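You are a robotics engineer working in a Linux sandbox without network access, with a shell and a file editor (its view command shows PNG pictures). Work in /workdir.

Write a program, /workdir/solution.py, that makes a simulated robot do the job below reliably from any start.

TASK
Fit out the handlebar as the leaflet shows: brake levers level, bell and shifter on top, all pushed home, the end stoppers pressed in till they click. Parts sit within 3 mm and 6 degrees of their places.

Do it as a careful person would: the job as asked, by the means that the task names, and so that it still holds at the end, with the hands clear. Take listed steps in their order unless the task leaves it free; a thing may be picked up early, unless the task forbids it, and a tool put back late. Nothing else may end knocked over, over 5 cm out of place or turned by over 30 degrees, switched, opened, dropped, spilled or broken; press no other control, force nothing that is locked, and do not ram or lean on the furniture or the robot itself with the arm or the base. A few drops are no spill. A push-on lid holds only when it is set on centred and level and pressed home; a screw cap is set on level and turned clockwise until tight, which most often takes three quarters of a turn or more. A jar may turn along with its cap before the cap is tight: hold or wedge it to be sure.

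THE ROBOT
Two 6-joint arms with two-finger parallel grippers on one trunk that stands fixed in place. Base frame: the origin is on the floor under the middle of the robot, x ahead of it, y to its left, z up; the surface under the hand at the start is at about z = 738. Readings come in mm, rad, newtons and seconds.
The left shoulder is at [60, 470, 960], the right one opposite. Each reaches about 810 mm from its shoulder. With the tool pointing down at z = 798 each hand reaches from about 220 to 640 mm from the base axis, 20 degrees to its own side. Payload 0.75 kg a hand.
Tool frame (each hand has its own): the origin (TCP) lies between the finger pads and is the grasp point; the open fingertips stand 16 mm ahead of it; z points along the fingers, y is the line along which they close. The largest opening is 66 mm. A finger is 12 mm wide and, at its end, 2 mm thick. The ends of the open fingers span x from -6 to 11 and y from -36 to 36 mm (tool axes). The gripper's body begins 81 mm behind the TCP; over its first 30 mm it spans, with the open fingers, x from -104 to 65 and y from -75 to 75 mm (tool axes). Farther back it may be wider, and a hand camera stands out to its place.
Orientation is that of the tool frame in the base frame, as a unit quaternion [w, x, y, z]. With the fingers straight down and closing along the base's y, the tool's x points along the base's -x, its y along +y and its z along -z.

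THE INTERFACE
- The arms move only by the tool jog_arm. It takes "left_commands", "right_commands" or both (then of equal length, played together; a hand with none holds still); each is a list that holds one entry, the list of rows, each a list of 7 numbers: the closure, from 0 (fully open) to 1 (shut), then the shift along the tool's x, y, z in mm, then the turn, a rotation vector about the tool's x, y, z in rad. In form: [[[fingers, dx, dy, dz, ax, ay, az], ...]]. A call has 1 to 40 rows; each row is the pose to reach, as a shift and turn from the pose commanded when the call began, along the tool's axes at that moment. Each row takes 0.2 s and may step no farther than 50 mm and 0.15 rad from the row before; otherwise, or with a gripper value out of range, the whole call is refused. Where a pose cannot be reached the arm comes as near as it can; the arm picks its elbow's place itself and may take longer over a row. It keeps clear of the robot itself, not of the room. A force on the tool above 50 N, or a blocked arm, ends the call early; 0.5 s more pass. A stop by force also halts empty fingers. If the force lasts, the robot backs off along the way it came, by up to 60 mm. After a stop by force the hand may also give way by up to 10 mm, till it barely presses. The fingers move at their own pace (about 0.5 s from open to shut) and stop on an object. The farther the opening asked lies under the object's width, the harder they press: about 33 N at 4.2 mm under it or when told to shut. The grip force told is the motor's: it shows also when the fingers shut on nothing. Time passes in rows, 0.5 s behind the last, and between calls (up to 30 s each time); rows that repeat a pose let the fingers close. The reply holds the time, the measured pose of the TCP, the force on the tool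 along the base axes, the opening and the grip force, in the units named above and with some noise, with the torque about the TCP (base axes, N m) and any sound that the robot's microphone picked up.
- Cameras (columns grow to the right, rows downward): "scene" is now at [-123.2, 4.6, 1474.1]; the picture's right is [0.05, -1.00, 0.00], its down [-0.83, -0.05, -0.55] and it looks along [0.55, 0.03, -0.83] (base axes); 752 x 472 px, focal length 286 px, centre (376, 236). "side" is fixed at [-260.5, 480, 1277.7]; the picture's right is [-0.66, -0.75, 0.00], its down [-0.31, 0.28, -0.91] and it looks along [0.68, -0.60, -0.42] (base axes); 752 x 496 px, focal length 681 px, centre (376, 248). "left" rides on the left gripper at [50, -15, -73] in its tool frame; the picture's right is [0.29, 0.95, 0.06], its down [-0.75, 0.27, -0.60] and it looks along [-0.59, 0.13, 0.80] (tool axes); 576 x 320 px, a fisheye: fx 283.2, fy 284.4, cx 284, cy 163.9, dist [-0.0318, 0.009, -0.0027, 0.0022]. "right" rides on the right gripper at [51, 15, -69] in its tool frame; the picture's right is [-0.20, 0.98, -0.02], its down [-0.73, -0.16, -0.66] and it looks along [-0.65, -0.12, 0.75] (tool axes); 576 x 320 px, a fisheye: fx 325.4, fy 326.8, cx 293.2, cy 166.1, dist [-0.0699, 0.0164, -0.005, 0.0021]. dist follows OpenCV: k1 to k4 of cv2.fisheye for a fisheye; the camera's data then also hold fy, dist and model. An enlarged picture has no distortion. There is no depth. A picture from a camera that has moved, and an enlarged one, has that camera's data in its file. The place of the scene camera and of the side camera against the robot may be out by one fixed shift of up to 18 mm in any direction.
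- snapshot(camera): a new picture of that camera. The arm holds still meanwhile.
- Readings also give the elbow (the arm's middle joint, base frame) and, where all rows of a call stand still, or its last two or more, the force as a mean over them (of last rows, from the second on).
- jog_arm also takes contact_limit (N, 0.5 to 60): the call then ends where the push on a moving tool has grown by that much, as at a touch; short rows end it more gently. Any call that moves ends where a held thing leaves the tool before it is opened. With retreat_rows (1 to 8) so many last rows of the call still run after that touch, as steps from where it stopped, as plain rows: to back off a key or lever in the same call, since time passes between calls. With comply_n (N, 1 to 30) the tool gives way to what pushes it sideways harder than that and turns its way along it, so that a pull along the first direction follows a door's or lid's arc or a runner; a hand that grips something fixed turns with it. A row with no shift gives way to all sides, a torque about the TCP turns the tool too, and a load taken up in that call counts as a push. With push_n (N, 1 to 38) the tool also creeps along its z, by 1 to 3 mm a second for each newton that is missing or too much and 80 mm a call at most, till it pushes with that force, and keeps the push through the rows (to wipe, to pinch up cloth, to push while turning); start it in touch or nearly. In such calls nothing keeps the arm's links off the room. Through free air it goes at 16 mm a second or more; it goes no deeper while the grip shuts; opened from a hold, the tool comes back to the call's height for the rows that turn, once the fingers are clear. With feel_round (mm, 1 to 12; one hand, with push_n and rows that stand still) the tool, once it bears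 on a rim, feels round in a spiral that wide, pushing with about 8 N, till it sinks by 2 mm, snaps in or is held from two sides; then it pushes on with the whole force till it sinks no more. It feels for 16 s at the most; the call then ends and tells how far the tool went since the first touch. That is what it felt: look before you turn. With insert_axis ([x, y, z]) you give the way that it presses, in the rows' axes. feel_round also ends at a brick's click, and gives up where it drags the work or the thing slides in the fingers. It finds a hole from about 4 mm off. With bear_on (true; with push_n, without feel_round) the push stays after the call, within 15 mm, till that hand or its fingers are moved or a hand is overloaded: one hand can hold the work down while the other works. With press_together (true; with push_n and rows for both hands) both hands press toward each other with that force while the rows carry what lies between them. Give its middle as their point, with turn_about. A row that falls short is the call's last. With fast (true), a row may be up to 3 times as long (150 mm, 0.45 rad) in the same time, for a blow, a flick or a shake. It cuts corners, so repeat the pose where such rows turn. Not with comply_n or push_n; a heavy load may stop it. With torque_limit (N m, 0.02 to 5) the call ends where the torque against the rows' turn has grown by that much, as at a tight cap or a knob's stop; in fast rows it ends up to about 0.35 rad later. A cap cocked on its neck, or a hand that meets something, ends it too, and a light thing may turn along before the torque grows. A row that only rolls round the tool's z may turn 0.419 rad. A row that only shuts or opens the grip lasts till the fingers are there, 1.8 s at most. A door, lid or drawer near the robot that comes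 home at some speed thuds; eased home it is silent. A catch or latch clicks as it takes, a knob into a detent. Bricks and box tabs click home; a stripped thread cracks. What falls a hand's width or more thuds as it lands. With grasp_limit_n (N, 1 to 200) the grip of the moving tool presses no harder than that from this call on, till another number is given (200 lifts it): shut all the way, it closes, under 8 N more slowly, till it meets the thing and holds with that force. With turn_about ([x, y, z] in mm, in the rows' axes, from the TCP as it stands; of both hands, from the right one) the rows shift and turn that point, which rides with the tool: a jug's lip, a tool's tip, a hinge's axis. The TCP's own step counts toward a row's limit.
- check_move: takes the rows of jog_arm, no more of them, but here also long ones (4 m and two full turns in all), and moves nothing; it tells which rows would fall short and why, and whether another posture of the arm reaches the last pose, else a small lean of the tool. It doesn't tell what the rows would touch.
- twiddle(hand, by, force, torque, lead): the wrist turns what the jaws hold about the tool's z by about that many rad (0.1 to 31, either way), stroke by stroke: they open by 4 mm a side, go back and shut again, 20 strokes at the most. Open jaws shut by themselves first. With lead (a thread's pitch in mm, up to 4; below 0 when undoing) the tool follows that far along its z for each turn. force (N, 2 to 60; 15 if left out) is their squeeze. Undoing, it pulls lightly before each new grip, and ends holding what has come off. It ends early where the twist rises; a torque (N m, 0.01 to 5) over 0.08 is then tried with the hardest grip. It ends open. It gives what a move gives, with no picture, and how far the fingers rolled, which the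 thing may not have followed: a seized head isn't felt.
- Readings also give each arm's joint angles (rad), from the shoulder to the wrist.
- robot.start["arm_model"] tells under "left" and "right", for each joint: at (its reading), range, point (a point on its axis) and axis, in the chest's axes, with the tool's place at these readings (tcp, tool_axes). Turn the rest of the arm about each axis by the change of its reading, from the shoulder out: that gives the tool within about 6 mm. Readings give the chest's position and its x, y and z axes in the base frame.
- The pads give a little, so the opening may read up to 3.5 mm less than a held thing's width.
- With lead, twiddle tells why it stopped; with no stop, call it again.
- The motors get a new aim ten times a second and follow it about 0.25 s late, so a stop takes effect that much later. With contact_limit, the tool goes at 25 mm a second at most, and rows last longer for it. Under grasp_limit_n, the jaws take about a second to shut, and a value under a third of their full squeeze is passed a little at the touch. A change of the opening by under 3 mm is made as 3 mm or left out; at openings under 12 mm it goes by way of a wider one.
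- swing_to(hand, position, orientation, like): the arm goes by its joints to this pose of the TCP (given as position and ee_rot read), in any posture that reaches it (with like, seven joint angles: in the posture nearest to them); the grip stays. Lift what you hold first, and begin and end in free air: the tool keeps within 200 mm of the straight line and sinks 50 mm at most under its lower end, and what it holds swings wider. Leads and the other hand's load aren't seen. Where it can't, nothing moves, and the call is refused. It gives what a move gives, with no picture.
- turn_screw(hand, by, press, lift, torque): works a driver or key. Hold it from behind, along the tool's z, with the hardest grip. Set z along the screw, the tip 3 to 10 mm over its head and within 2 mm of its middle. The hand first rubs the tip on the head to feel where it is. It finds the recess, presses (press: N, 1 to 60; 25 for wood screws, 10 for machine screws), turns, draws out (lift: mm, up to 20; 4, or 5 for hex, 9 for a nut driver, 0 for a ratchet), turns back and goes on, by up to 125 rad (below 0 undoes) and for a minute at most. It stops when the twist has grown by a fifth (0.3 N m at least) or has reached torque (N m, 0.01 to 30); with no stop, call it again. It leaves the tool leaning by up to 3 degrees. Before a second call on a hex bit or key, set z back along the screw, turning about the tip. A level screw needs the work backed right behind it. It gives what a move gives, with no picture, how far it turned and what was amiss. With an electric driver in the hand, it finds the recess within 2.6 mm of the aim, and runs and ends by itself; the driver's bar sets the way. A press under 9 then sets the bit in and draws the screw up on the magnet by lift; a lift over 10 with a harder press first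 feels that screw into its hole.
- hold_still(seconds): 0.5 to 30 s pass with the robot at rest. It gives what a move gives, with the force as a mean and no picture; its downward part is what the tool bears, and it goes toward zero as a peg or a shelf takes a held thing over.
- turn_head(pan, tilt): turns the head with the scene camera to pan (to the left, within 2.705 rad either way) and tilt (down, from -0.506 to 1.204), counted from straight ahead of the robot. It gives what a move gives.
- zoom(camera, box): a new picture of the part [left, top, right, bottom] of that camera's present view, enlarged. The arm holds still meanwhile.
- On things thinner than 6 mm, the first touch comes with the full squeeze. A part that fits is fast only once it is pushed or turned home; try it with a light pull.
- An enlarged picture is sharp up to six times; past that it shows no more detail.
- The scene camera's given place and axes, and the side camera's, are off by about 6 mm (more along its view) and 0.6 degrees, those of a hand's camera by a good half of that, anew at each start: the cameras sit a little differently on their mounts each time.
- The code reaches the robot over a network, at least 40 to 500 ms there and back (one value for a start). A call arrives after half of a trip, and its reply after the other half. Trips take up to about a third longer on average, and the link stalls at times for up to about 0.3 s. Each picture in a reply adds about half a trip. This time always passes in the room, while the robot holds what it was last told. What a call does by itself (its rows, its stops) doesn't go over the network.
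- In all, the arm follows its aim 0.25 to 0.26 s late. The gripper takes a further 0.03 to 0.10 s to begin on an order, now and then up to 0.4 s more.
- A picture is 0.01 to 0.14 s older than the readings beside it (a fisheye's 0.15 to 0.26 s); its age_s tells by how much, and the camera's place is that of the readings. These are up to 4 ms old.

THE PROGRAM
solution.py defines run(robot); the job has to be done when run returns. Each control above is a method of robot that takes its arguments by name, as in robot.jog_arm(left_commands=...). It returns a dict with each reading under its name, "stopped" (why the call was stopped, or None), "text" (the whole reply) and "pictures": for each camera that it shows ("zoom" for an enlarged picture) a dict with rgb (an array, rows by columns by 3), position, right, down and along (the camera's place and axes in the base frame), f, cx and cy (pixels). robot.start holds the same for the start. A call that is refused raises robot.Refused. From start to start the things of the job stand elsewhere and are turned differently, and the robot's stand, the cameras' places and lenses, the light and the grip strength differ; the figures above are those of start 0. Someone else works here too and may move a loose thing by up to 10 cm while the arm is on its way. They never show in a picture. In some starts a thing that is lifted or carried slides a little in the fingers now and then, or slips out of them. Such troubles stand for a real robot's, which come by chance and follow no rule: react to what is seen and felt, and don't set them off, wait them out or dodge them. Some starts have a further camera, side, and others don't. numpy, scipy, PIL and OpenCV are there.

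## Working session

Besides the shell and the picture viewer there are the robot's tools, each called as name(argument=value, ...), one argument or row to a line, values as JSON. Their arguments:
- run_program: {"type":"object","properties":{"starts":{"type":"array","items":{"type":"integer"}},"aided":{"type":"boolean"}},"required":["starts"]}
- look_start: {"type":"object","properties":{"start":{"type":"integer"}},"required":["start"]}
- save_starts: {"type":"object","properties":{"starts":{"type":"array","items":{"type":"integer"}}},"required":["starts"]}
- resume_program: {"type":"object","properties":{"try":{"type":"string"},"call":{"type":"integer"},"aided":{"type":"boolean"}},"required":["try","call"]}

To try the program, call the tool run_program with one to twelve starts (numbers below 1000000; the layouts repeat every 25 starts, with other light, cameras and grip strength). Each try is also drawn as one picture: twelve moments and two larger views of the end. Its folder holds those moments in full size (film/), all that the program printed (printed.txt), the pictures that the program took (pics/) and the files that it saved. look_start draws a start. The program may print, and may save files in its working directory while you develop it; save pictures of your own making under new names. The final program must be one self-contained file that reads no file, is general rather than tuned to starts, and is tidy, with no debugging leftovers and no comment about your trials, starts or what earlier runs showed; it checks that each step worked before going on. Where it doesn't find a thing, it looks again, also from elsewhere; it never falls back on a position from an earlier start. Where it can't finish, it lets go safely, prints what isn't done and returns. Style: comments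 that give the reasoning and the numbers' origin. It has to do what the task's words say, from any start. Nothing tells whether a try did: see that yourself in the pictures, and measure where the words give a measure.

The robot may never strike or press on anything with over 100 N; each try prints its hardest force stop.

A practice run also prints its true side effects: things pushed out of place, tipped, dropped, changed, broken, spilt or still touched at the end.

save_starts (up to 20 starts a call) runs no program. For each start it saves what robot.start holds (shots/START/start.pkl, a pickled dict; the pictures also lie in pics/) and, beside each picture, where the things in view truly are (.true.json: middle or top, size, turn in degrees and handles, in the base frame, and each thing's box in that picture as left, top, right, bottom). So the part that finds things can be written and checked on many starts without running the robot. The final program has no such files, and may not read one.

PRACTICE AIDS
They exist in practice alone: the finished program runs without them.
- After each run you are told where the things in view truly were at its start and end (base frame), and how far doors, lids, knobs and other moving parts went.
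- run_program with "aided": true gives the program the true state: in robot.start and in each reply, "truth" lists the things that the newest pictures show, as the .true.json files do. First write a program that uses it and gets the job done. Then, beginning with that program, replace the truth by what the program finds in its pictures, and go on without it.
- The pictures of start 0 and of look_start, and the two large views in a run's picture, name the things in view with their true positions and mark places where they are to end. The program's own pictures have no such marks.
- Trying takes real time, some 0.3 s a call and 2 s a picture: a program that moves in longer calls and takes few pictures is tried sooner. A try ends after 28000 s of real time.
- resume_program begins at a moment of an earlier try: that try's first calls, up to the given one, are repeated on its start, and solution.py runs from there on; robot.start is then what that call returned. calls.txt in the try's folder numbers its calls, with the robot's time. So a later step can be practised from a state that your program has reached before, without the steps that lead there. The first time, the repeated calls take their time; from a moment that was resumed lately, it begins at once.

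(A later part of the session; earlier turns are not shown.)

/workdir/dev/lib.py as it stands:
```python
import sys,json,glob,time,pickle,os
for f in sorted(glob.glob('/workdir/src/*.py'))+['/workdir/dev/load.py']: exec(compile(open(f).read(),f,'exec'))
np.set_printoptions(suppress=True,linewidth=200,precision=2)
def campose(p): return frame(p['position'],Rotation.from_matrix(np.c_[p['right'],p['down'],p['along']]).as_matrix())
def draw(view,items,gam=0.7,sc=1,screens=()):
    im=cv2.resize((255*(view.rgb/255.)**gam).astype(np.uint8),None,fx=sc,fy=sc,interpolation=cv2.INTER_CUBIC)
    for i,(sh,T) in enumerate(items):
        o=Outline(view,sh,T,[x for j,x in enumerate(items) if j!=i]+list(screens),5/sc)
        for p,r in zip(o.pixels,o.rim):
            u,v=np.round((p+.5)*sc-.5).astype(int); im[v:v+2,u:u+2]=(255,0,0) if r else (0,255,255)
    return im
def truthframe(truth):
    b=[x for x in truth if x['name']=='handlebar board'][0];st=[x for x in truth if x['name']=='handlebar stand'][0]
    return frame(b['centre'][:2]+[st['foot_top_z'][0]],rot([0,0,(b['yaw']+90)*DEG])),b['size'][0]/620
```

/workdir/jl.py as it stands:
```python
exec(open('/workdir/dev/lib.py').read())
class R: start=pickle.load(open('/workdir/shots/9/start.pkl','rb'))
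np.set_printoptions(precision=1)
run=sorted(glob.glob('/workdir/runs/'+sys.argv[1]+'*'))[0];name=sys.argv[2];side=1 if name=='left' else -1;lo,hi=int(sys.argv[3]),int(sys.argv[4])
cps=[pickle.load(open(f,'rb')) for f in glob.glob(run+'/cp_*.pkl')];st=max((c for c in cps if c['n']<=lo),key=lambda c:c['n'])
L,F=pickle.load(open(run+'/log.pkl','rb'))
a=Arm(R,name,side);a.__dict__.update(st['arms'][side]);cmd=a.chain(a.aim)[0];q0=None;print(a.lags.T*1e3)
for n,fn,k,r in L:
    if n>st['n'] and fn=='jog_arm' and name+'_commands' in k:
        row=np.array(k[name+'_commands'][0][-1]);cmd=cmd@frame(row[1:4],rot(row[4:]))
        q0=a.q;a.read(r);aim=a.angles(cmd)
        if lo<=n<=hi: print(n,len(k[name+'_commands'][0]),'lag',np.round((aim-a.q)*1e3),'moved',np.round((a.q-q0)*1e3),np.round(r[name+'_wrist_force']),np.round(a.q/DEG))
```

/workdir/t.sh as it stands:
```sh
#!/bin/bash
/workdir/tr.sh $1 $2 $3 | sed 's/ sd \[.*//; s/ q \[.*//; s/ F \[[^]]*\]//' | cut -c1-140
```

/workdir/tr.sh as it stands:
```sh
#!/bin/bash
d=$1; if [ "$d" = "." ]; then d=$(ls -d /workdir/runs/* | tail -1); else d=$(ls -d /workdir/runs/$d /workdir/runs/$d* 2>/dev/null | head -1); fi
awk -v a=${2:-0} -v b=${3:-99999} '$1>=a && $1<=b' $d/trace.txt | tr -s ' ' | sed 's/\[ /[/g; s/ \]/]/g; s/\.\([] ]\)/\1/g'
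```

View /workdir/runs/021_start2/film.png

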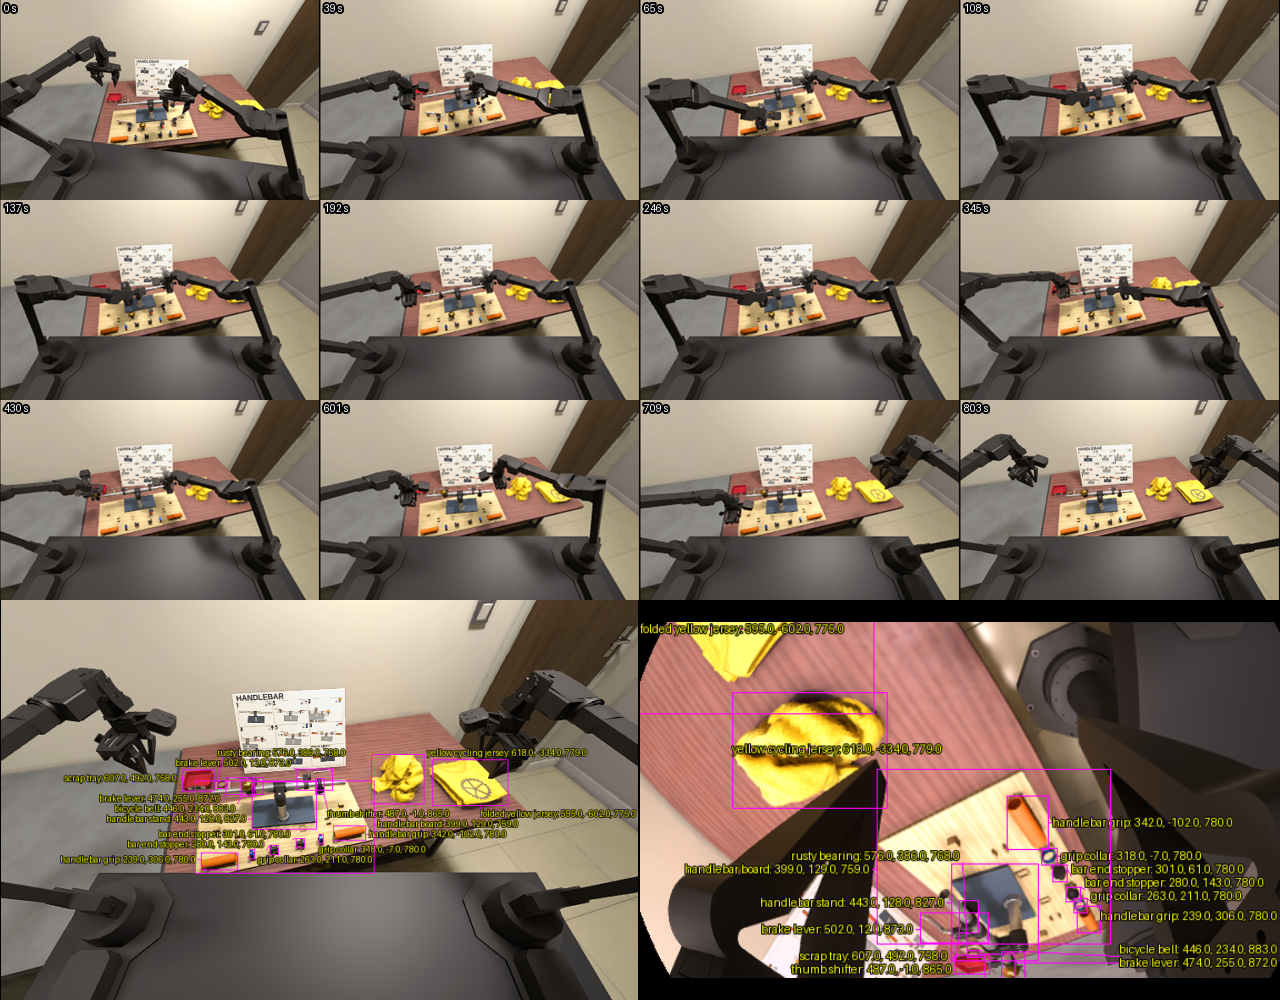

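```bash
cd /workdir && ./t.sh 021_start2 20 140 | grep -v "fit stand" | cut -c1-125
```

```text
20 r travel at [-99.7 -249.2 120] err [0.5 0.6 -0] [0.2 0 0] P [-1 -1 2] w 66.1
21 fit ? 0.82 n102 [-0 -0 0.1] [0 -0 -0.1] chi 0.6
22 r travel at [-29.8 -259.4 198.6] err [0.3 0.6 -1.4] [-0.2 0.4 0.3] P [2 -0 -2] w 66.1
22 CHECKPOINT cal22
22 >> fit_out left lever
22 >> mount left lever
23 l travel at [-56.7 153.9 63.6] err [-0.8 -1.6 -1.6] [-0.2 0.2 -0.1] P [1 0 -2] w 38.1
24 fit lever 0.76 n149 [-3.3 -7.6 -1.2] [-0.6 -1.2 -2.1] chi 1.2
24 fit lever 0.74 n146 [-2.8 -7.9 -1.8] [-0.6 -1.6 -1.9] chi 0.5
24 PART left lever (true [345 305 782] |roll| 17.9) [-136.1 158.6 -97.6] axis [5.3 16.4] roll 21.7
25 r travel at [79.5 -204.5 148.1] err [-0.9 0.7 -3.2] [-0.2 0 0.1] P [0 -0 0] w 50.0
27 r move at [98.7 -198.8 120.5] err [-0.1 0 0.7] [0 -0 0] P [2 0 -0] w 50.0
29 l move at [-48.4 154.2 39.8] err [-0.9 -1.5 -0.3] [-0.1 0.1 0.2] P [4 -1 -6] w 38.1
30 fit lever 0.75 n156 [0.6 -0.3 -0.5] [-0.2 -0.4 0.2] chi 0.5
30 fit lever 0.76 n157 [0.6 -0.3 -0.5] [-0.2 -0.4 0.2] chi 0.2
30 PART left lever (true [345 305 782] |roll| 17.9) [-135.8 158.5 -98.3] axis [5 16.3] roll 21.2
31 l move at [-47 153.9 38.7] err [-0.1 -1.9 0.2] [-0.1 0.2 0.1] P [3 -1 -4] w 38.1
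32 l move at [-38.8 159.1 24.3] err [-0.2 -0.2 0.1] [-0 0.1 -0] P [3 -1 -5] w 38.1
34 l move at [-38.6 163.1 64.7] err [-1 3.2 -4.2] [0.8 0.2 0.3] P [-1 -0 4] w 27.6
35 fit lever 0.75 n160 [0.3 0.4 -0.2] [-0.2 -0.8 0.3] chi 0.3
35 fit lever 0.75 n164 [0.3 0.3 -0.2] [-0.2 -0.8 0.3] chi 0.1
35 PART left lever (true [343 308 821] |roll| 18.6) [-136.1 162 -57.4] axis [4.4 17] roll 20.5
36 l travel at [97 276.3 122.5] err [-1.7 -1.2 -0.4] [-0 0.2 -0] P [15 -5 -10] w 27.6
37 fit lever 0.71 n149 [0.5 0 -0.4] [-2.2 -1.1 -1.5] chi 1.0
37 fit lever 0.72 n149 [0.6 -0 -0.4] [-2.2 -1.1 -1.5] chi 0.4
37 PART left lever (true [439 442 871] |roll| 0.4) [-1.1 278.1 -0.8] axis [1.4 -2.1] roll -0.9
38 l move at [97.5 260 121.6] err [-0.7 2.3 -1.6] [0.1 0 -0.1] P [-5 1 5] w 27.6
39 fit lever 0.71 n148 [-0.1 0 0.1] [0.2 0.2 -0.2] chi 0.2
39 fit lever 0.71 n149 [-0.1 0 0.1] [0.3 0.3 -0.3] chi 0.1
39 PART left lever (true [442 426 871] |roll| 1.4) [-0.7 259.6 -1.5] axis [0.3 0.3] roll 0.2
40 l move at [96.4 251.2 122] err [-1.8 0.5 -1.2] [0.2 0.2 0] P [1 -0 2] w 27.6
41 l move at [98.8 250.2 122.7] err [0.6 -0.5 -0.5] [-0 0 -0.5] P [1 -0 1] w 27.6
42 l move at [98.4 239.9 123] err [0.2 0.2 -0.1] [0 -0 0.2] P [-2 0 2] w 27.6
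43 l move at [98.3 229 123] err [0.1 1.1 -0.2] [-0 -0 0.3] P [-2 0 2] w 27.6
44 fit lever 0.72 n145 [0.2 0.2 -0.1] [-0.2 0.6 -0] chi 0.7
44 fit lever 0.72 n142 [0.4 0.1 -0.2] [-0.1 0.6 0.1] chi 0.4
44 PART left lever (true [449 398 873] |roll| 0.0) [0.2 228.2 -0.1] axis [0 -0.2] roll 0.1
45 l move at [97.5 194.7 123] err [-0.9 1.3 -0.1] [-0.2 0 0.3] P [-2 0 2] w 27.6
46 fit lever 0.71 n116 [0.3 0.1 -0.2] [-0.1 0.3 -0.1] chi 0.8
46 fit lever 0.72 n119 [0.6 -0.1 -0.4] [-0.1 0.1 0] chi 0.6
46 PART left lever (true [456 368 873] |roll| 0.0) [0.3 194.9 -0.2] axis [0.1 -0.1] roll 0.2
47 l move at [98.7 153.1 122.6] err [0.1 3.2 -0.3] [0 0.1 -0.1] P [-6 2 5] w 27.6
48 fit lever 0.71 n115 [0.5 0 -0.2] [-0.1 0.7 -0.1] chi 1.3
48 fit lever 0.75 n120 [0.9 -0.3 -0.5] [-0.1 0.5 0.2] chi 0.8
48 PART left lever (true [466 330 873] |roll| 0.7) [0.5 152.7 -0.2] axis [0.1 -0.1] roll -0.0
49 l move at [98.7 106 121.8] err [0.1 -1.7 -1.2] [0.2 0.1 0] P [-1 0 0] w 27.6
50 fit lever 0.73 n121 [0.2 0.1 -0.5] [0.4 -1.4 0] chi 1.6
50 fit lever 0.76 n123 [0.7 -0.3 -0.9] [0.4 -1.7 0.3] chi 1.0
50 PART left lever (true [477 288 872] |roll| 0.7) [0.2 106.5 -0.5] axis [-0 0.4] roll 0.2
51 l bear [-0 -2 -0] at [98.8 103.7 123] err [-0.1 -2.8 0.7] [-0.3 -0 0] P [-1 -1 -0] w 27.6
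52 l bear [-0 -5 -0] at [98.7 98.5 122.7] err [-0.2 -5.2 0.5] [-0.3 -0.1 -0.4] P [-2 -2 -1] w 27.6
53 r bear [0 4 0] at [99 -198.6 120.3] err [0.3 0.2 0] [-0.2 -0.2 0.2] P [-2 4 1] w 19.9
54 l bear [-0 -8 -0] at [98.7 95.1 122.5] err [-0.2 -3.4 0.2] [-0.3 0 -0.2] P [-3 -5 2] w 27.6
55 fit lever 0.76 n123 [0 -0.2 -0.3] [0.2 -1.4 0.2] chi 0.9
55 fit lever 0.76 n122 [0.2 -0.4 -0.4] [0.2 -1.5 0.3] chi 0.4
55 PART left lever (true [479 278 872] |roll| 0.0) [0 95.9 -0.3] axis [-0.2 0.2] roll -0.1
56 r bear [0 7 0] at [99 -198.7 120.3] err [0.3 0 -0] [-0.4 0 0.1] P [4 10 -4] w 19.9
57 l bear [-0 -11 -0] at [98.9 94.1 122.5] err [0 -1.9 0.3] [-0.1 0.3 0.2] P [0 -12 3] w 27.6
58 fit lever 0.76 n124 [0.2 1.8 -0.4] [0.1 -0.8 0.2] chi 1.4
58 fit lever 0.78 n125 [0.5 1.6 -0.7] [0.2 -0.9 0.2] chi 0.7
58 PART left lever (true [480 278 872] |roll| 0.0) [0.2 96 -0.4] axis [-0.2 0.1] roll -0.2
59 r bear [0 10 0] at [99.3 -198.7 120.2] err [0.6 0 -0.1] [-0.4 -0.1 -0] P [4 13 -5] w 19.9
60 l bear [-0 -14 -0] at [99.3 91.9 122.5] err [0.4 -2.5 0.2] [-0.2 0.3 0] P [-2 -13 4] w 27.6
61 fit lever 0.76 n124 [0.3 2.4 -0.3] [0.1 -0.2 -0] chi 1.6
61 fit lever 0.78 n127 [0.6 2.2 -0.6] [0.2 -0.3 0.2] chi 0.8
61 PART left lever (true [480 278 872] |roll| 0.0) [0.3 95.9 -0.3] axis [0 0.1] roll -0.2
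62 r bear [0 13 0] at [100.1 -198.4 120.4] err [1.4 0.4 0.1] [-0.5 -0.2 0.1] P [4 16 -6] w 19.9
63 l bear [-0 -17 -0] at [98.5 84.5 123] err [-0.3 -7.3 0.7] [-0.8 0.3 -0.6] P [-5 -11 7] w 27.6
64 fit lever 0.30 n50 [0 1.3 -0.1] [0.6 -0 1.2] chi 1.1
64 fit lever 0.75 n127 [0.5 7.3 -0.5] [0.2 -0.3 0.2] chi 1.4
64 PART left lever (true [479 278 873] |roll| 0.0) [0.5 95.3 -0.5] axis [-0.2 0.2] roll -0.3
65 r bear [0 16 0] at [100.1 -197.8 120.4] err [1.4 1 0.1] [-0.4 -0.2 0.3] P [5 19 -6] w 19.9
66 l bear [-0 -20 -0] at [98.4 78.6 123.1] err [-0.5 -5.2 0.8] [-0.9 0.6 -0.4] P [-5 -15 12] w 25.5
67 fit lever 0.24 n38 [-0 -5.3 0.1] [2.5 3.9 1.5] chi 3.7
67 fit lever 0.52 n83 [-0.3 12.7 0.1] [-2 6.4 -1.7] chi 2.4
67 PART left lever (true [452 276 844] |roll| 39.4) [-0.1 102.9 -0.1] axis [1.6 -2.1] roll 6.8
68 l bear [-0 -12 -0] at [98.5 78.7 122.9] err [0.1 -0 -0.1] [-0 -0 -0] P [-2 -11 1] w 25.5
69 r bear [0 8 0] at [99.9 -197.6 120.2] err [-0.1 0.2 -0.2] [0.1 -0.1 0.1] P [-6 5 7] w 19.9
70 l bear [-0 -2 -0] at [98.5 78.9 122.8] err [-0 0.2 -0.1] [0.1 0.2 0.1] P [-2 -2 3] w 25.5
71 r bear [-0 -0 -0] at [99.7 -197.6 120.3] err [-0.2 -0 0.1] [-0.1 0 -0.1] P [3 2 -4] w 19.9
72 l bear [-0 -0 -0] at [98.4 78.8 123] err [-0.1 -0.1 0.2] [-0 -0.2 -0] P [0 0 -2] w 25.5
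73 r bear [-0 -0 -0] at [99.7 -197.6 120.3] err [0 0 0] [0 0 -0] P [0 0 -0] w 19.9
74 l move at [97.9 79.6 123.6] err [-1.6 -6.6 0.9] [-0.7 -0.1 -0.7] P [-2 5 2] w 25.5
75 l move at [98.4 79.3 123.8] err [-1.1 5.1 1.1] [0.5 -0 1] P [5 -6 -3] w 25.5
76 fit lever 0.58 n79 [-0.1 -0.6 -0.1] [-2.3 4.8 -0.9] chi 2.6
76 fit lever 0.61 n82 [-0.1 -0.9 -0.1] [-3.3 4.5 -2.7] chi 1.1
76 PART left lever (true [452 275 844] |roll| 37.9) [-0.1 102.9 -0.1] axis [0.8 -2.3] roll 4.5
77 l move at [97.7 80.2 124.4] err [-1.1 -6.9 1.1] [-0.8 -0.4 -0.9] P [-3 6 1] w 25.5
78 l move at [98 80 124.1] err [-0.8 5 0.8] [0.5 -0.1 1.1] P [5 -6 -3] w 25.5
79 fit lever 0.54 n83 [-0.1 -0 -0.1] [-1.8 0.6 -0.1] chi 1.2
79 fit lever 0.78 n87 [0 -0.5 -0.1] [-3.5 11 -2.3] chi 1.7
79 PART left lever (true [452 275 844] |roll| 37.9) [0 102.6 -0] axis [2.2 -3.6] roll 8.1
80 l bear [-0 -2 -0] at [98.2 80 124.5] err [0 -0 0.1] [0.1 0.1 0.2] P [-0 -3 1] w 25.5
81 l bear [-0 -0 -0] at [98.2 80.1 124.5] err [0 0.1 0] [-0 -0 -0] P [-0 0 0] w 25.5
82 l move at [98.5 80.9 124.9] err [-0.9 -7 1.3] [-1.1 -0.3 -0.8] P [-2 4 3] w 25.5
83 l move at [98.3 80.7 125.2] err [-1.1 4.7 1.6] [-0.4 -0.1 1.2] P [3 -5 -1] w 25.5
84 fit lever 0.59 n60 [-0 -0.4 -0.1] [-2.5 1.6 -0.2] chi 1.9
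84 fit lever 0.81 n67 [0 -0.7 -0.1] [-3.5 7 -1.4] chi 1.3
84 PART left lever (true [452 275 844] |roll| 37.9) [-0 102.7 -0.1] axis [1.3 -3.5] roll 4.0
85 l move at [97.7 81.8 125.6] err [-1.1 -7.1 1.5] [-1.4 -0.1 -0.7] P [-1 3 4] w 25.5
86 l move at [97.6 81.5 125.6] err [-1.2 4.6 1.5] [-1 -0.4 1.5] P [3 -5 -2] w 25.5
87 fit lever 0.69 n62 [0.1 -0 -0] [-2.7 1.5 -0.2] chi 2.0
87 fit lever 0.71 n76 [0.4 -0.4 -0.1] [-3.9 -0.5 -1.6] chi 1.0
87 PART left lever (true [452 275 844] |roll| 37.9) [0.4 102.5 -0] axis [1.8 -3.7] roll -4.3
88 l bear [-0 -2 -0] at [97.6 81.5 125.8] err [0 -0 0.1] [-0.1 0 0.3] P [-0 -2 0] w 25.5
89 l bear [-0 -0 -0] at [97.6 81.5 125.8] err [0 0 0] [-0 0 -0] P [0 -0 -0] w 25.5
90 l move at [96.9 82.8 126] err [-0.8 -6.6 1.8] [-1.3 -0.7 -0.7] P [-0 5 -2] w 25.5
91 l move at [96.6 82.6 125.9] err [-1.1 5.2 1.7] [-0.9 -0.3 1.6] P [3 -5 -1] w 25.5
92 fit lever 0.66 n68 [0.1 -0.4 -0.1] [-2.8 4.6 -1.1] chi 2.8
92 fit lever 0.73 n84 [0.1 -0.7 -0.1] [-3.7 4.3 -2] chi 1.1
92 PART left lever (true [452 275 844] |roll| 37.9) [0.1 102.4 -0.1] axis [2.1 -3.7] roll 0.2
93 l bear [-0 -2 -0] at [96.5 82.2 126.1] err [-0 -0.1 0] [-0.1 0.1 0.4] P [0 -3 0] w 25.5
94 r bear [0 7 0] at [100.3 -197.7 120.3] err [0.6 -0.1 -0] [-0.2 0.1 -0] P [4 10 -4] w 19.9
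95 l bear [-0 -11 -0] at [96.8 82.4 126] err [0.2 0.2 -0.1] [-0.3 -0 0.6] P [0 -12 0] w 25.5
96 fit lever 0.62 n61 [0 0.5 -0.1] [-2.5 1 -0.6] chi 1.8
96 fit lever 0.88 n76 [0.1 0.1 -0.1] [-3.4 4.7 -2.2] chi 1.1
96 PART left lever (true [452 275 844] |roll| 37.9) [0.1 102.4 -0.1] axis [2 -3.5] roll 5.1
97 l bear [-0 -3 -0] at [96.4 82.4 126] err [-0 0.2 -0.1] [-0.2 0 0.2] P [-1 -3 1] w 25.5
98 r bear [-0 -0 -0] at [100 -198 120.4] err [-0.3 -0.3 0.1] [-0 0.3 -0.1] P [5 2 -3] w 19.9
99 l bear [-0 -0 -0] at [96.2 82.2 126.3] err [-0.2 -0.3 0.2] [0 -0.1 0.1] P [1 -1 -1] w 25.5
100 r bear [-0 -0 -0] at [99.5 -198.5 120.4] err [-0.5 -0.6 -0] [-0.1 0.1 -0] P [0 0 1] w 19.9
100 TROUBLE mount it does not latch level
100 >> clear left lever
101 TEXT jog_arm stopped in row 9 (left hand): the held thing left the tool; the commanded pose is now the measured one ['sto
102 l move at [47 91.7 135.8] err [-1.2 -1.1 -8.9] [0.9 0.4 0] P [-1 0 2] w 0.0
103 l travel at [-30.9 258.2 195.1] err [-0.7 -1.8 -4.8] [1.4 0.4 -0.2] P [1 -2 -4] w 0.0
105 r move at [75.9 -205.6 158.2] err [-1.3 -0.6 -1.1] [0.1 0.5 -0.5] P [1 1 -0] w 33.9
106 r travel at [-31.8 -257.9 196.7] err [-1.8 2 -3.2] [0.3 0.2 -0.4] P [-2 -2 2] w 33.9
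108 CHECKPOINT clear108
108 >> find left lever
108 >> inspect left lever
109 l travel at [37.2 141.6 172.9] err [-0.7 0.9 7] [-0.6 0.1 0.3] P [5 -4 1] w 65.8
110 fit lever 0.76 n90 [-0.3 0.8 -2.8] [0.1 -3.4 -1.1] chi 1.1
110 fit lever 0.79 n92 [-0.4 0.2 -0.8] [-0.1 -0.7 -0.2] chi 0.3
110 fit lever 0.76 n97 [0.3 -0.3 0.6] [0.1 0.3 0.1] chi 0.2
110 fit lever 0.77 n97 [0.1 -0.2 0.3] [0.1 0.2 0.1] chi 0.1
111 l travel at [38.4 143.3 193.3] err [0.4 2.6 3.3] [-0.5 0.3 0.1] P [-6 2 7] w 65.8
112 l travel at [-28.6 260.2 200.8] err [1.4 0.2 0.8] [-0.1 -0.1 0.3] P [1 -1 -3] w 65.8
112 CHECKPOINT find112
112 >> mount left lever
113 l travel at [124 124.2 161] err [0.9 1.3 2.2] [-0.1 -0.4 -0.2] P [0 -1 2] w 37.8
114 fit lever 0.77 n120 [-0.3 -1.1 -5] [-1.1 -1 0.7] chi 1.8
114 fit lever 0.80 n124 [-0.1 -1.2 -5.1] [-1.2 -1.1 0.7] chi 0.6
114 PART left lever (true [456 294 844] |roll| 38.7) [-0.7 120.2 -0.8] axis [0.2 -3.2] roll 83.9
115 r travel at [82 -205.5 151.9] err [1.5 -0.3 0.5] [-0.2 0.1 0.2] P [7 3 -6] w 50.0
117 r move at [97 -200.2 120.8] err [-1.7 -1.4 1] [-0.2 -0.2 0.2] P [-3 -2 6] w 50.0
118 r move at [98.5 -198.7 119.1] err [-0.2 0 -0.7] [0 0.1 -0.2] P [-1 -0 0] w 50.0
120 l move at [102.3 124.5 132.2] err [-0.2 3.6 -4.5] [0.4 0.2 -0.1] P [-1 -1 -2] w 37.8
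121 fit lever 0.80 n141 [-0 -0.2 0.2] [-0.3 0 -0.4] chi 0.3
121 fit lever 0.80 n141 [-0 -0.2 0.2] [-0.3 0.1 -0.4] chi 0.1
121 PART left lever (true [456 294 844] |roll| 37.9) [-0.5 120.1 -0.7] axis [-0 -3.6] roll 84.0
122 l move at [103 119.6 135.6] err [1 -1.1 -0.3] [-0.3 -0.6 -0] P [0 -1 4] w 37.8
123 l move at [91 120.4 120] err [-1.6 0.5 -1.8] [0.2 0.4 -0.1] P [0 -2 -3] w 37.8
124 l move at [92.8 121.4 120.8] err [0.3 1.5 -1] [0.5 0.3 0.2] P [4 -2 3] w 37.8
126 l move at [99.1 111.4 122.1] err [0.6 1.7 -0.9] [0 0 0.8] P [-0 -1 1] w 27.6
127 fit lever 0.73 n124 [0.2 0.4 -0.1] [0.3 0.7 1.5] chi 1.2
127 fit lever 0.74 n126 [0.4 0.3 -0.2] [0.4 0.6 1.6] chi 0.5
127 PART left lever (true [480 292 873] |roll| 1.4) [0.2 110.2 -0.1] axis [-1.5 0.3] roll 0.2
128 l move at [99.5 99.5 122.7] err [0.3 -0.7 0.3] [-0.1 -0.2 -0.1] P [0 -2 -0] w 27.6
129 fit lever 0.65 n105 [0.2 -0 0.2] [-0.2 1.4 0.2] chi 1.0
129 fit lever 0.64 n109 [0.3 -0 0.2] [-0.2 1.5 0.2] chi 0.3
129 PART left lever (true [484 281 873] |roll| 0.0) [0.2 98.1 0.2] axis [-0.2 -0.2] roll -0.3
130 l bear [-0 -2 -0] at [99.4 99 122.6] err [-0.2 -0.1 -0] [0.1 0.1 0.1] P [-1 -2 2] w 27.6
131 l bear [-0 -5 -0] at [99.3 97.2 122.7] err [-0.3 -1.8 0.1] [0 0.3 0.2] P [2 -7 3] w 27.6
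132 r bear [0 4 0] at [99.2 -198.5 119.3] err [0.3 0.1 0.2] [-0.2 -0.2 -0.3] P [0 5 -2] w 19.9
133 l bear [-0 -8 -0] at [99.4 96.2 122.6] err [-0.2 -0.9 -0] [-0.1 0.3 0] P [-2 -8 5] w 27.6
134 fit lever 0.72 n120 [0.3 0 0.1] [-0.1 1 0.2] chi 0.8
134 fit lever 0.72 n123 [0.4 -0.1 -0.1] [-0.1 0.8 0.3] chi 0.4
134 PART left lever (true [485 279 873] |roll| 0.7) [0.3 95.1 0.1] axis [-0.2 -0.1] roll -0.1
135 r bear [0 7 0] at [99.4 -198.5 119.3] err [0.6 0.2 0.2] [-0.3 -0.1 -0.1] P [3 10 -5] w 19.9
136 l bear [-0 -11 -0] at [99.4 95.9 122.6] err [-0.2 -0.3 0] [-0.1 0.4 0.1] P [-3 -10 8] w 27.6
137 fit lever 0.71 n116 [0.3 0.1 0] [-0.1 0.7 0.2] chi 0.7
137 fit lever 0.72 n120 [0.5 -0 -0.1] [-0 0.8 0.2] chi 0.4
137 PART left lever (true [485 279 873] |roll| 0.0) [0.3 94.9 0] axis [-0.2 -0.1] roll -0.1
138 r bear [0 10 0] at [99.6 -198.5 119.3] err [0.8 0.1 0.2] [-0.4 -0 -0.1] P [6 14 -8] w 19.9
139 TEXT jog_arm None ['heard: snap']
139 l bear [-0 -14 -0] at [99.7 94.6 122.5] err [0.1 -1.2 -0.1] [-0.2 0.4 0] P [-3 -13 7] w 27.6
140 l bear [-0 -6 -0] at [99.7 94.7 122.5] err [-0.1 0 -0.1] [0 0.2 -0] P [-3 -5 5] w 27.6
```

```bash
cd /workdir && grep -n ">>\|TROUBLE\|TEXT" runs/021_start2/trace.txt | cut -d: -f2- | cut -c1-110 | sed -n 10,40p; python - <<'E'
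import pickle
for r in ('021_start2','021_start18','019_start8'):
    L,F=pickle.load(open(f'/workdir/runs/{r}/log.pkl','rb'))
    for s in('left','right'):
        print(r,s,[(n,d[s+'_grasp_force']) for n,c,k,d in L if s+'_grasp_force' in d and d[s+'_grasp_force']>3 and c=='jog_arm'][:200:8])
E
```

```text
139 TEXT jog_arm None ['heard: snap']
151 >> fit_out right lever
151 >> mount right lever
178 >> wiggle right lever
194 TEXT jog_arm None ['heard: snap']
207 >> fit_out left bell
207 >> mount left bell
241 TEXT jog_arm None ['heard: snap']
251 >> fit_out right shifter
251 >> mount right shifter
304 TEXT jog_arm stopped in row 9 (right hand): the held thing left the tool; the commanded pose is now the me
304 TROUBLE mount stopped in row 9 (right hand): the held thing left the tool; the commanded pose is now the m
304 >> clear right shifter
311 >> find right shifter
311 >> inspect right shifter
315 >> lay_right right shifter
315 >> plan_place right right shifter
315 >> plan_place left right shifter
315 TROUBLE lay_right it lies where no hand can take it
315 >> clear right shifter
317 >> lay_right right shifter
317 >> plan_place right right shifter
317 >> plan_place left right shifter
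317 TROUBLE lay_right it lies where no hand can take it
317 >> clear right shifter
319 >> calibrate
343 >> lay_right right shifter
343 >> plan_place right right shifter
343 >> plan_place left right shifter
343 TROUBLE lay_right it lies where no hand can take it
343 >> clear right shifter
021_start2 left [(33, 33.4), (45, 33.6), (57, 33.6), (69, 33.3), (78, 32.8), (89, 33.3), (99, 33.3), (125, 33.2), (136, 32.8), (159, 33.3), (169, 32.3), (182, 32.8), (194, 33.0), (221, 33.2), (234, 32.9), (259, 32.6), (270, 32.9), (282, 33.1), (293, 33.1), (304, 33.1)]
021_start2 right [(28, 32.7), (40, 32.7), (52, 32.8), (63, 33.3), (73, 33.9), (83, 32.8), (94, 33.2), (103, 32.9), (128, 33.5), (139, 32.8), (167, 33.4), (180, 32.8), (192, 33.1), (216, 33.3), (228, 33.5), (240, 33.3), (268, 33.2), (280, 33.0), (292, 31.9), (302, 32.2)]
021_start18 left [(33, 31.1), (46, 31.4), (58, 31.3), (80, 30.8), (91, 30.9), (105, 31.0), (115, 30.7), (140, 30.9), (153, 31.1), (163, 30.9), (186, 30.9), (200, 30.5), (210, 31.0), (233, 31.1), (245, 30.9), (297, 30.6), (353, 31.2), (364, 30.4), (401, 23.7), (409, 23.6), (417, 23.6), (425, 23.7), (495, 24.2), (503, 23.8), (511, 24.2)]
021_start18 right [(28, 31.4), (40, 31.1), (52, 31.0), (62, 31.1), (89, 31.2), (102, 31.2), (113, 30.8), (135, 31.2), (147, 31.3), (160, 31.3), (183, 30.6), (196, 30.8), (208, 30.9), (266, 31.7), (278, 30.3), (325, 30.8), (336, 30.5), (355, 31.1), (365, 30.6), (391, 31.1), (401, 30.7), (409, 30.8), (417, 30.6), (439, 31.3), (485, 31.1)]
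019_start8 left [(34, 33.1), (47, 32.8), (59, 32.9), (80, 32.4), (93, 33.3), (106, 33.3), (116, 32.7), (141, 33.4), (154, 33.1), (164, 32.9), (184, 32.5), (196, 32.6), (208, 32.8), (217, 33.2), (239, 32.4), (291, 32.8), (305, 33.1), (361, 33.2), (371, 32.9), (382, 33.1), (402, 32.8), (414, 33.2), (423, 32.9)]
019_start8 right [(26, 33.2), (37, 33.1), (51, 32.9), (62, 32.5), (87, 33.5), (100, 33.4), (113, 32.9), (132, 32.9), (144, 32.8), (156, 33.1), (166, 32.7), (192, 32.4), (204, 32.6), (214, 32.7), (268, 32.6), (321, 33.1), (334, 33.0), (353, 33.0), (365, 33.1), (375, 32.9), (385, 32.6), (410, 33.8), (420, 33.2)]
```

View /workdir/runs/021_start18/film.png

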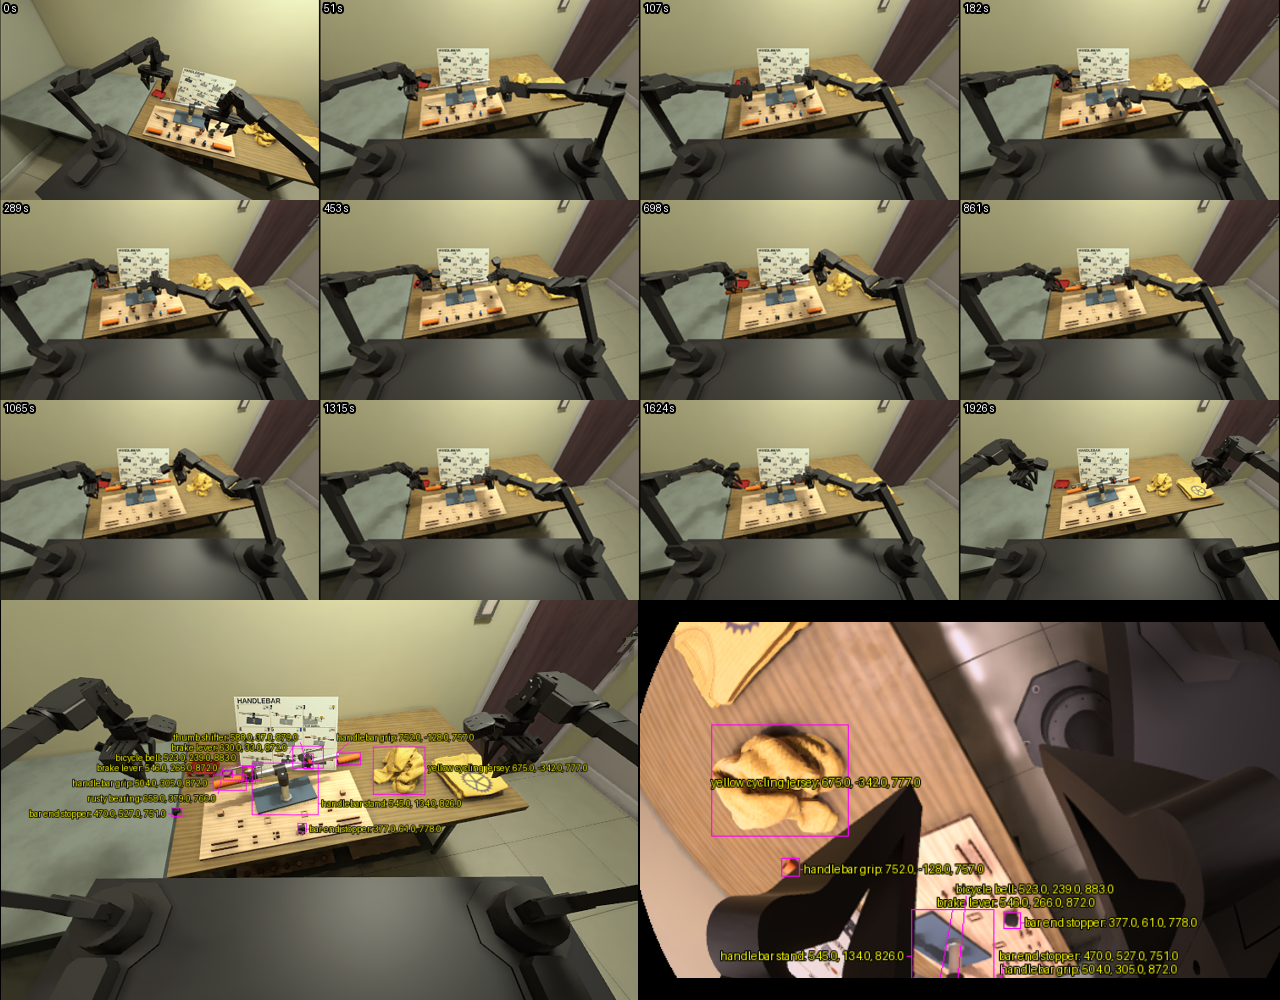

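```bash
cd /workdir && ./t.sh 021_start2 251 316 | grep -v "fit stand\| l bear\| l move\| l travel" | cut -c1-118 | awk '!/ fit /||($0!~/^$/ && ++c%2==0)'
```

```text
251 CHECKPOINT left_bell
251 >> fit_out right shifter
251 >> mount right shifter
252 r travel at [-69 -79.6 78.5] err [-0.8 1.2 0.2] [-0.1 -0.2 0.2] P [4 3 -7] w 50.0
253 fit shifter 0.61 n90 [2 -0.3 0.4] [0.4 -0.2 0.2] chi 0.1
253 PART right shifter (true [365 53 781] |roll| 0.0) [-138.1 -74.1 -103.7] axis [-1.9 0.3] roll -0.1
260 r move at [-52.3 -76.1 58] err [-2.7 0.2 0.1] [0 0.1 0.1] P [4 2 -5] w 50.0
261 fit shifter 0.62 n111 [0.3 0 0.1] [0.1 -0.2 -0.2] chi 0.1
261 PART right shifter (true [365 53 781] |roll| 0.0) [-137.7 -74.1 -103.7] axis [-1.7 0.4] roll -0.3
262 r move at [-49.5 -76 58] err [-0.7 0.2 0.8] [-0.1 0.3 0.1] P [3 1 4] w 50.0
263 r move at [-36.9 -73.4 42.9] err [1.3 -0.4 -1.4] [-0.1 -0.1 -0] P [2 2 -3] w 50.0
264 r move at [-38.5 -72.5 45.4] err [-0.3 0.5 1.2] [0.1 0 -0.1] P [-2 -1 2] w 50.0
266 r move at [-40.2 -73 90.4] err [-1.3 -0.5 0] [-0.1 0.3 0.1] P [-3 -3 9] w 30.1
267 fit shifter 0.57 n115 [0.5 0.1 0.3] [0.3 -1.6 0.4] chi 0.2
267 PART right shifter (true [363 53 823] |roll| 1.1) [-138.9 -74 -58.3] axis [-2.3 0.6] roll -1.6
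268 r travel at [100 -275.9 147.1] err [0.6 -0.6 -1.6] [-0.1 0.2 -0.1] P [1 -0 -1] w 30.1
269 fit shifter 0.62 n125 [-0.1 0 0] [0.1 -0 -0.1] chi 0.0
269 PART right shifter (true [531 -103 877] |roll| 1.6) [-2.2 -275.4 -1.9] axis [0.5 -0.2] roll 0.4
270 r move at [97.6 -254.3 150.6] err [-1.9 1 1.9] [-0.2 -0 0] P [1 1 -1] w 30.1
271 fit shifter 0.61 n124 [0 0 0] [-0 -0.2 0.1] chi 0.0
271 PART right shifter (true [527 -85 880] |roll| 1.6) [-1 -255.5 1.8] axis [-0.3 -0.3] roll -0.1
272 r move at [99.2 -249.6 147.6] err [-0.4 -1.2 -1] [-0.2 -0.2 0.2] P [-5 -1 1] w 30.1
273 r move at [99.3 -249.5 147.4] err [-0.2 -1.1 -1.2] [-0.2 -0.2 0.2] P [-6 -1 2] w 30.1
274 r move at [99.9 -248.1 148.3] err [0.4 0.3 -0.3] [-0.1 0.2 0] P [1 1 1] w 30.1
275 r move at [100.8 -240 149] err [1.3 -2.5 0.3] [-0.2 0.1 -0.1] P [-1 0 2] w 30.1
276 r move at [101 -231 148.5] err [1.5 -3 -0.1] [-0.1 0 -0.2] P [-2 0 2] w 30.1
277 fit shifter 0.63 n127 [1.1 -0 -0.2] [-0 -3.2 -0.1] chi 1.0
277 PART right shifter (true [524 -63 879] |roll| 1.1) [1.1 -232.1 -0.2] axis [0.1 -0] roll 0.1
278 r move at [100.3 -197.2 148.5] err [0.5 -1.1 -0.1] [-0.2 -0.1 -0.3] P [1 2 -3] w 30.1
279 fit shifter 0.64 n110 [0.8 0 -0.2] [-0.1 -2.4 0.1] chi 0.8
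279 PART right shifter (true [517 -32 879] |roll| 2.2) [0.3 -198.4 -0.1] axis [-0.2 0] roll -0.7
280 r move at [100.6 -150.9 148.5] err [0.2 1.5 0] [0.1 -0.2 0.4] P [-5 -2 3] w 30.1
281 fit shifter 0.63 n109 [0.7 0.1 -0.1] [0.3 -1.1 0.4] chi 0.6
281 PART right shifter (true [508 10 878] |roll| 2.2) [0.3 -151.9 -0] axis [-0.4 0.4] roll -1.4
282 r move at [100.1 -115.9 148.4] err [-0.2 -0.8 0] [-0 0.1 -0.5] P [0 1 -1] w 30.1
283 fit shifter 0.60 n105 [1.1 0.1 -0.5] [0.2 -1.5 -0.5] chi 1.0
283 PART right shifter (true [501 42 878] |roll| 0.0) [1.1 -116.8 -0.5] axis [0.5 0.2] roll -0.6
284 r move at [98.5 -126.5 148.1] err [-1.3 -0.4 -0.4] [0 -0.1 -0.2] P [0 0 -2] w 30.1
285 r move at [99.2 -113.3 148.2] err [-0.7 0.8 -0.3] [0.2 -0 -0.2] P [-2 -1 1] w 30.1
286 fit shifter 0.53 n91 [0.8 0.5 -0.4] [1.6 -5 0.1] chi 1.1
286 PART right shifter (true [500 45 877] |roll| 5.9) [-0.3 -113.7 -0.1] axis [-0.3 1.6] roll -5.0
287 r move at [101.4 -125.3 147.2] err [-0.2 0.7 -0.4] [-0 0.1 0.1] P [2 0 -2] w 30.1
288 r move at [101.2 -114.2 147.7] err [-0.3 -0.1 0.2] [0 0.1 0.1] P [-4 -2 5] w 30.1
289 fit shifter 0.56 n96 [1.1 0.1 -0.7] [0.4 0.6 0] chi 1.1
289 PART right shifter (true [500 43 878] |roll| 0.0) [-0.4 -115.5 -0.2] axis [-0.1 0.2] roll -0.1
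290 r bear [0 2 0] at [100.7 -111 146.9] err [-0.1 3.4 -0.5] [-0 -0.5 0.6] P [-3 -0 -1] w 30.1
291 r bear [0 5 0] at [99.5 -110.9 147.7] err [-1.3 0.1 0.3] [-0.2 -0.2 0.2] P [-21 -6 16] w 30.1
292 r bear [0 0 0] at [98.8 -111.2 148.2] err [-0.7 -0.3 0.6] [0.1 0.4 0.2] P [11 6 -8] w 30.1
293 r move at [99.4 -123.9 147.9] err [-1.9 2.1 0.3] [0.3 0 0.2] P [-3 -3 4] w 30.1
294 r move at [99.6 -114.5 147.6] err [-1.4 -0.2 0] [0.3 -0.2 0.2] P [-68 -38 77] w 29.7
295 fit shifter 0.55 n90 [1.8 0.1 -0.7] [0.6 -1.9 -0.8] chi 1.6
295 PART right shifter (true [500 43 878] |roll| 2.6) [-0.2 -115.2 0] axis [-0.4 0.9] roll -2.6
296 r move at [98.6 -127.8 147.7] err [-1.9 -0.9 0.6] [0.2 0 0.2] P [-63 -36 80] w 29.7
297 r move at [98.9 -128.4 147] err [4 -8.7 1.5] [-0.8 -0.2 -0.1] P [-40 -18 47] w 29.7
298 fit shifter 0.61 n98 [1 0.4 -1] [0.3 -0.3 0.2] chi 1.2
298 PART right shifter (true [502 30 877] |roll| 4.3) [-0.2 -129.3 -0.5] axis [-0.3 0.5] roll -4.3
299 r bear [0 2 0] at [99.2 -128.2 147.1] err [-0.2 0.1 0.1] [-0.4 -0.3 0.6] P [-14 -5 14] w 29.7
300 r bear [0 0 0] at [98.4 -129.2 147] err [-0.8 -1 -0.1] [-0.2 -0.3 0.5] P [-26 -14 29] w 29.7
301 r move at [88.7 -136.2 146] err [0.2 0.1 2.4] [-0 -0.8 0.2] P [-52 -29 68] w 30.1
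302 r move at [87.4 -136.4 144.9] err [4.3 -7.3 2.9] [-0.6 -0.5 0.3] P [-43 -20 54] w 30.1
303 fit shifter 0.73 n108 [1.1 1.6 -0] [3.1 -0.3 0.3] chi 1.2
303 PART right shifter (true [499 23 873] |roll| 20.9) [0.3 -136.3 0.3] axis [-1.6 1.9] roll -29.4
304 TEXT jog_arm stopped in row 9 (right hand): the held thing left the tool; the commanded pose is now the measured o
304 TROUBLE mount stopped in row 9 (right hand): the held thing left the tool; the commanded pose is now the measured 
304 >> clear right shifter
308 r move at [-3.6 -200.6 155.4] err [-2.4 -0.5 7.6] [0.1 -0.4 -0.1] P [-14 -12 80] w 0.0
309 r travel at [-30.7 -255.7 208.9] err [-0.7 4.3 8.8] [-0 -0.6 0.1] P [5 2 -10] w 0.0
311 CHECKPOINT clear311
311 >> find right shifter
311 >> inspect right shifter
312 r travel at [41.6 -206.9 163.1] err [3.6 -1.6 -2.9] [-1.5 0.3 -0.4] P [10 7 -1] w 66.1
313 fit shifter 0.46 n33 [-0.5 0.1 -0.3] [-0.7 0.3 0.2] chi 0.2
313 fit shifter 0.53 n33 [1.3 0.2 0.4] [-1.7 1.8 1.2] chi 0.6
314 r travel at [39.3 -209.2 175.4] err [1.3 -3.9 -14.6] [-2.4 1 -0.2] P [1 2 1] w 66.1
315 r travel at [-31.2 -260.6 187.7] err [-1.2 -0.6 -12.3] [-1 1.6 0.8] P [1 0 4] w 66.1
315 CHECKPOINT find315
315 >> lay_right right shifter
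315 >> plan_place right right shifter
315 >> plan_place left right shifter
315 TROUBLE lay_right it lies where no hand can take it
315 >> clear right shifter
```

```bash
cd /workdir && grep -n ">>\|TROUBLE\|TEXT" runs/021_start18/trace.txt | cut -d: -f2- | cut -c1-90 | sed -n 18,45p
```

```text
251 >> fit_out right collar
251 >> mount right collar
283 >> fit_out left grip
283 >> mount left grip
310 >> fit_out right grip
310 >> mount right grip
342 >> fit_out left stopper
342 >> mount left stopper
366 TEXT jog_arm None ['heard: thud']
368 TROUBLE mount it is not where it should be
368 >> clear left stopper
375 >> find left stopper
375 >> inspect left stopper
379 >> mount left stopper
397 >> press_stopper left left stopper
421 TEXT jog_arm stopped in row 5 (right hand): the force on the tool passed its limit at 
421 TROUBLE press_stopper stopped in row 5 (right hand): the force on the tool passed its 
421 TROUBLE mount stopped in row 5 (right hand): the force on the tool passed its limit at
421 >> clear left stopper
422 TEXT jog_arm None ['stops so far: 1, the hardest at 50 N']
423 TEXT jog_arm None ['stops so far: 1, the hardest at 50 N']
424 TEXT jog_arm None ['stops so far: 1, the hardest at 50 N']
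425 TEXT jog_arm None ['stops so far: 1, the hardest at 50 N']
426 TEXT jog_arm None ['stops so far: 1, the hardest at 50 N']
427 TEXT swing_to None ['stops so far: 1, the hardest at 50 N']
428 TEXT swing_to None ['stops so far: 1, the hardest at 50 N']
428 >> mount left stopper
429 TEXT jog_arm None ['stops so far: 1, the hardest at 50 N']
```

```bash
cd /workdir && python jl.py 021_start2 right 282 303; ./tr.sh 021_start2 282 298 | grep "r move" | sed 's/.*err/err/'
```

```text
[[  1.9 -24.9  -5.1  -1.   -0.6  -2.1]
 [  3.3  18.3   6.9   1.9   2.8   1.1]]
282 12 lag [  5.  -8. -14.   1.  -4.  -3.] moved [  44.  136. -269.   20.  168.   -0.] [-15. -22.  -2.] [ 54.  64.  30. -21.  53.  32.]
284 6 lag [ -2. -50. -14.   5.   1.  -8.] moved [-13. -41.  73.   9. -27. -11.] [19. 24. -1.] [ 53.  62.  35. -21.  51.  31.]
285 8 lag [  4.  -4. -23.   4.   4. -10.] moved [ 15.  52. -99.   4.  48.  -2.] [-17. -22.  -2.] [ 54.  65.  29. -21.  54.  31.]
287 7 lag [ -3.  -9. -13.   1.  -2.  -4.] moved [ -28.   80. -189.   80.  179.  -90.] [-17. -22.  -3.] [ 53.  69.  18. -16.  64.  26.]
288 7 lag [  5.  -1. -28.  -1.   4.  -3.] moved [  13.  102. -203.    4.  101.  -14.] [-11. -15.   0.] [ 53.  75.   6. -16.  70.  25.]
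290 5 lag [  6.  -8. -20.   7.   7.   1.] moved [ 4.  3. -2. -3. -9. -5.] [8. 9. 9.] [ 54.  75.   6. -16.  70.  25.]
291 5 lag [ 24.  -6. -44.  17.  17.   1.] moved [  2.  26. -56.  -0.  36.  -1.] [ 5. -2.  2.] [ 54.  77.   3. -16.  72.  24.]
292 5 lag [  3. -40.  13.  -9. -19.   8.] moved [ -2.  13. -29.   8.  19.  -9.] [-2. -4. -5.] [ 54.  78.   1. -15.  73.  24.]
293 7 lag [ -5. -42. -27.  -6.  10.  -0.] moved [ -16. -148.  295.   -5. -148.   28.] [19. 26.  1.] [ 53.  69.  18. -16.  64.  26.]
294 7 lag [   4.   64. -158.    3.   75.  -20.] moved [  12.   72. -140.   -3.   67.   -4.] [-13. -19.   0.] [ 54.  73.  10. -16.  68.  25.]
296 6 lag [  -3.   25. -154.    1.   76.  -22.] moved [-20.  -8.  -1.  31.  47. -28.] [ 2.  5. -6.] [ 52.  73.  10. -14.  71.  24.]
297 8 lag [ 14.  46. -91.   8.  45.  -4.] moved [  5.  33. -63. -17.  38.  -0.] [ -5. -13.   4.] [ 53.  75.   7. -15.  73.  24.]
299 5 lag [  9.  32. -69.  10.  36. -12.] moved [  1. -16.  33.  -5. -19.  -7.] [ -7. -14.   2.] [ 53.  74.   9. -15.  72.  23.]
300 5 lag [  0.  28. -98.   5.  56. -15.] moved [  0. -34.  69.  -5. -37.  -0.] [17. 22.  6.] [ 53.  72.  12. -16.  70.  23.]
301 6 lag [  -5.   26. -131.   12.   80.  -18.] moved [-11.  22. -62.  46.  96.  -5.] [ 2.  1. -6.] [ 52.  73.   9. -13.  75.  23.]
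302 12 lag [  12.   54. -102.   14.   65.   -5.] moved [  3.  15. -29.  -5.  23.  -5.] [4. 0. 7.] [ 52.  74.   7. -13.  77.  23.]
err [-0.2 -0.8 0] [-0 0.1 -0.5] P [0 1 -1] w 30.1 q [54 64 30 -21 53 32]
err [-1.3 -0.4 -0.4] [0 -0.1 -0.2] P [0 0 -2] w 30.1 q [53 62 35 -21 51 31]
err [-0.7 0.8 -0.3] [0.2 -0 -0.2] P [-2 -1 1] w 30.1 q [54 65 29 -21 54 31]
err [-0.2 0.7 -0.4] [-0 0.1 0.1] P [2 0 -2] w 30.1 q [53 69 18 -16 64 26]
err [-0.3 -0.1 0.2] [0 0.1 0.1] P [-4 -2 5] w 30.1 q [53 75 6 -16 70 25]
err [-1.9 2.1 0.3] [0.3 0 0.2] P [-3 -3 4] w 30.1 q [53 69 18 -16 64 26]
err [-1.4 -0.2 0] [0.3 -0.2 0.2] P [-68 -38 77] w 29.7 q [54 73 10 -16 68 25]
err [-1.9 -0.9 0.6] [0.2 0 0.2] P [-63 -36 80] w 29.7 q [52 73 10 -14 71 24]
err [4 -8.7 1.5] [-0.8 -0.2 -0.1] P [-40 -18 47] w 29.7 q [53 75 7 -15 73 24]
```

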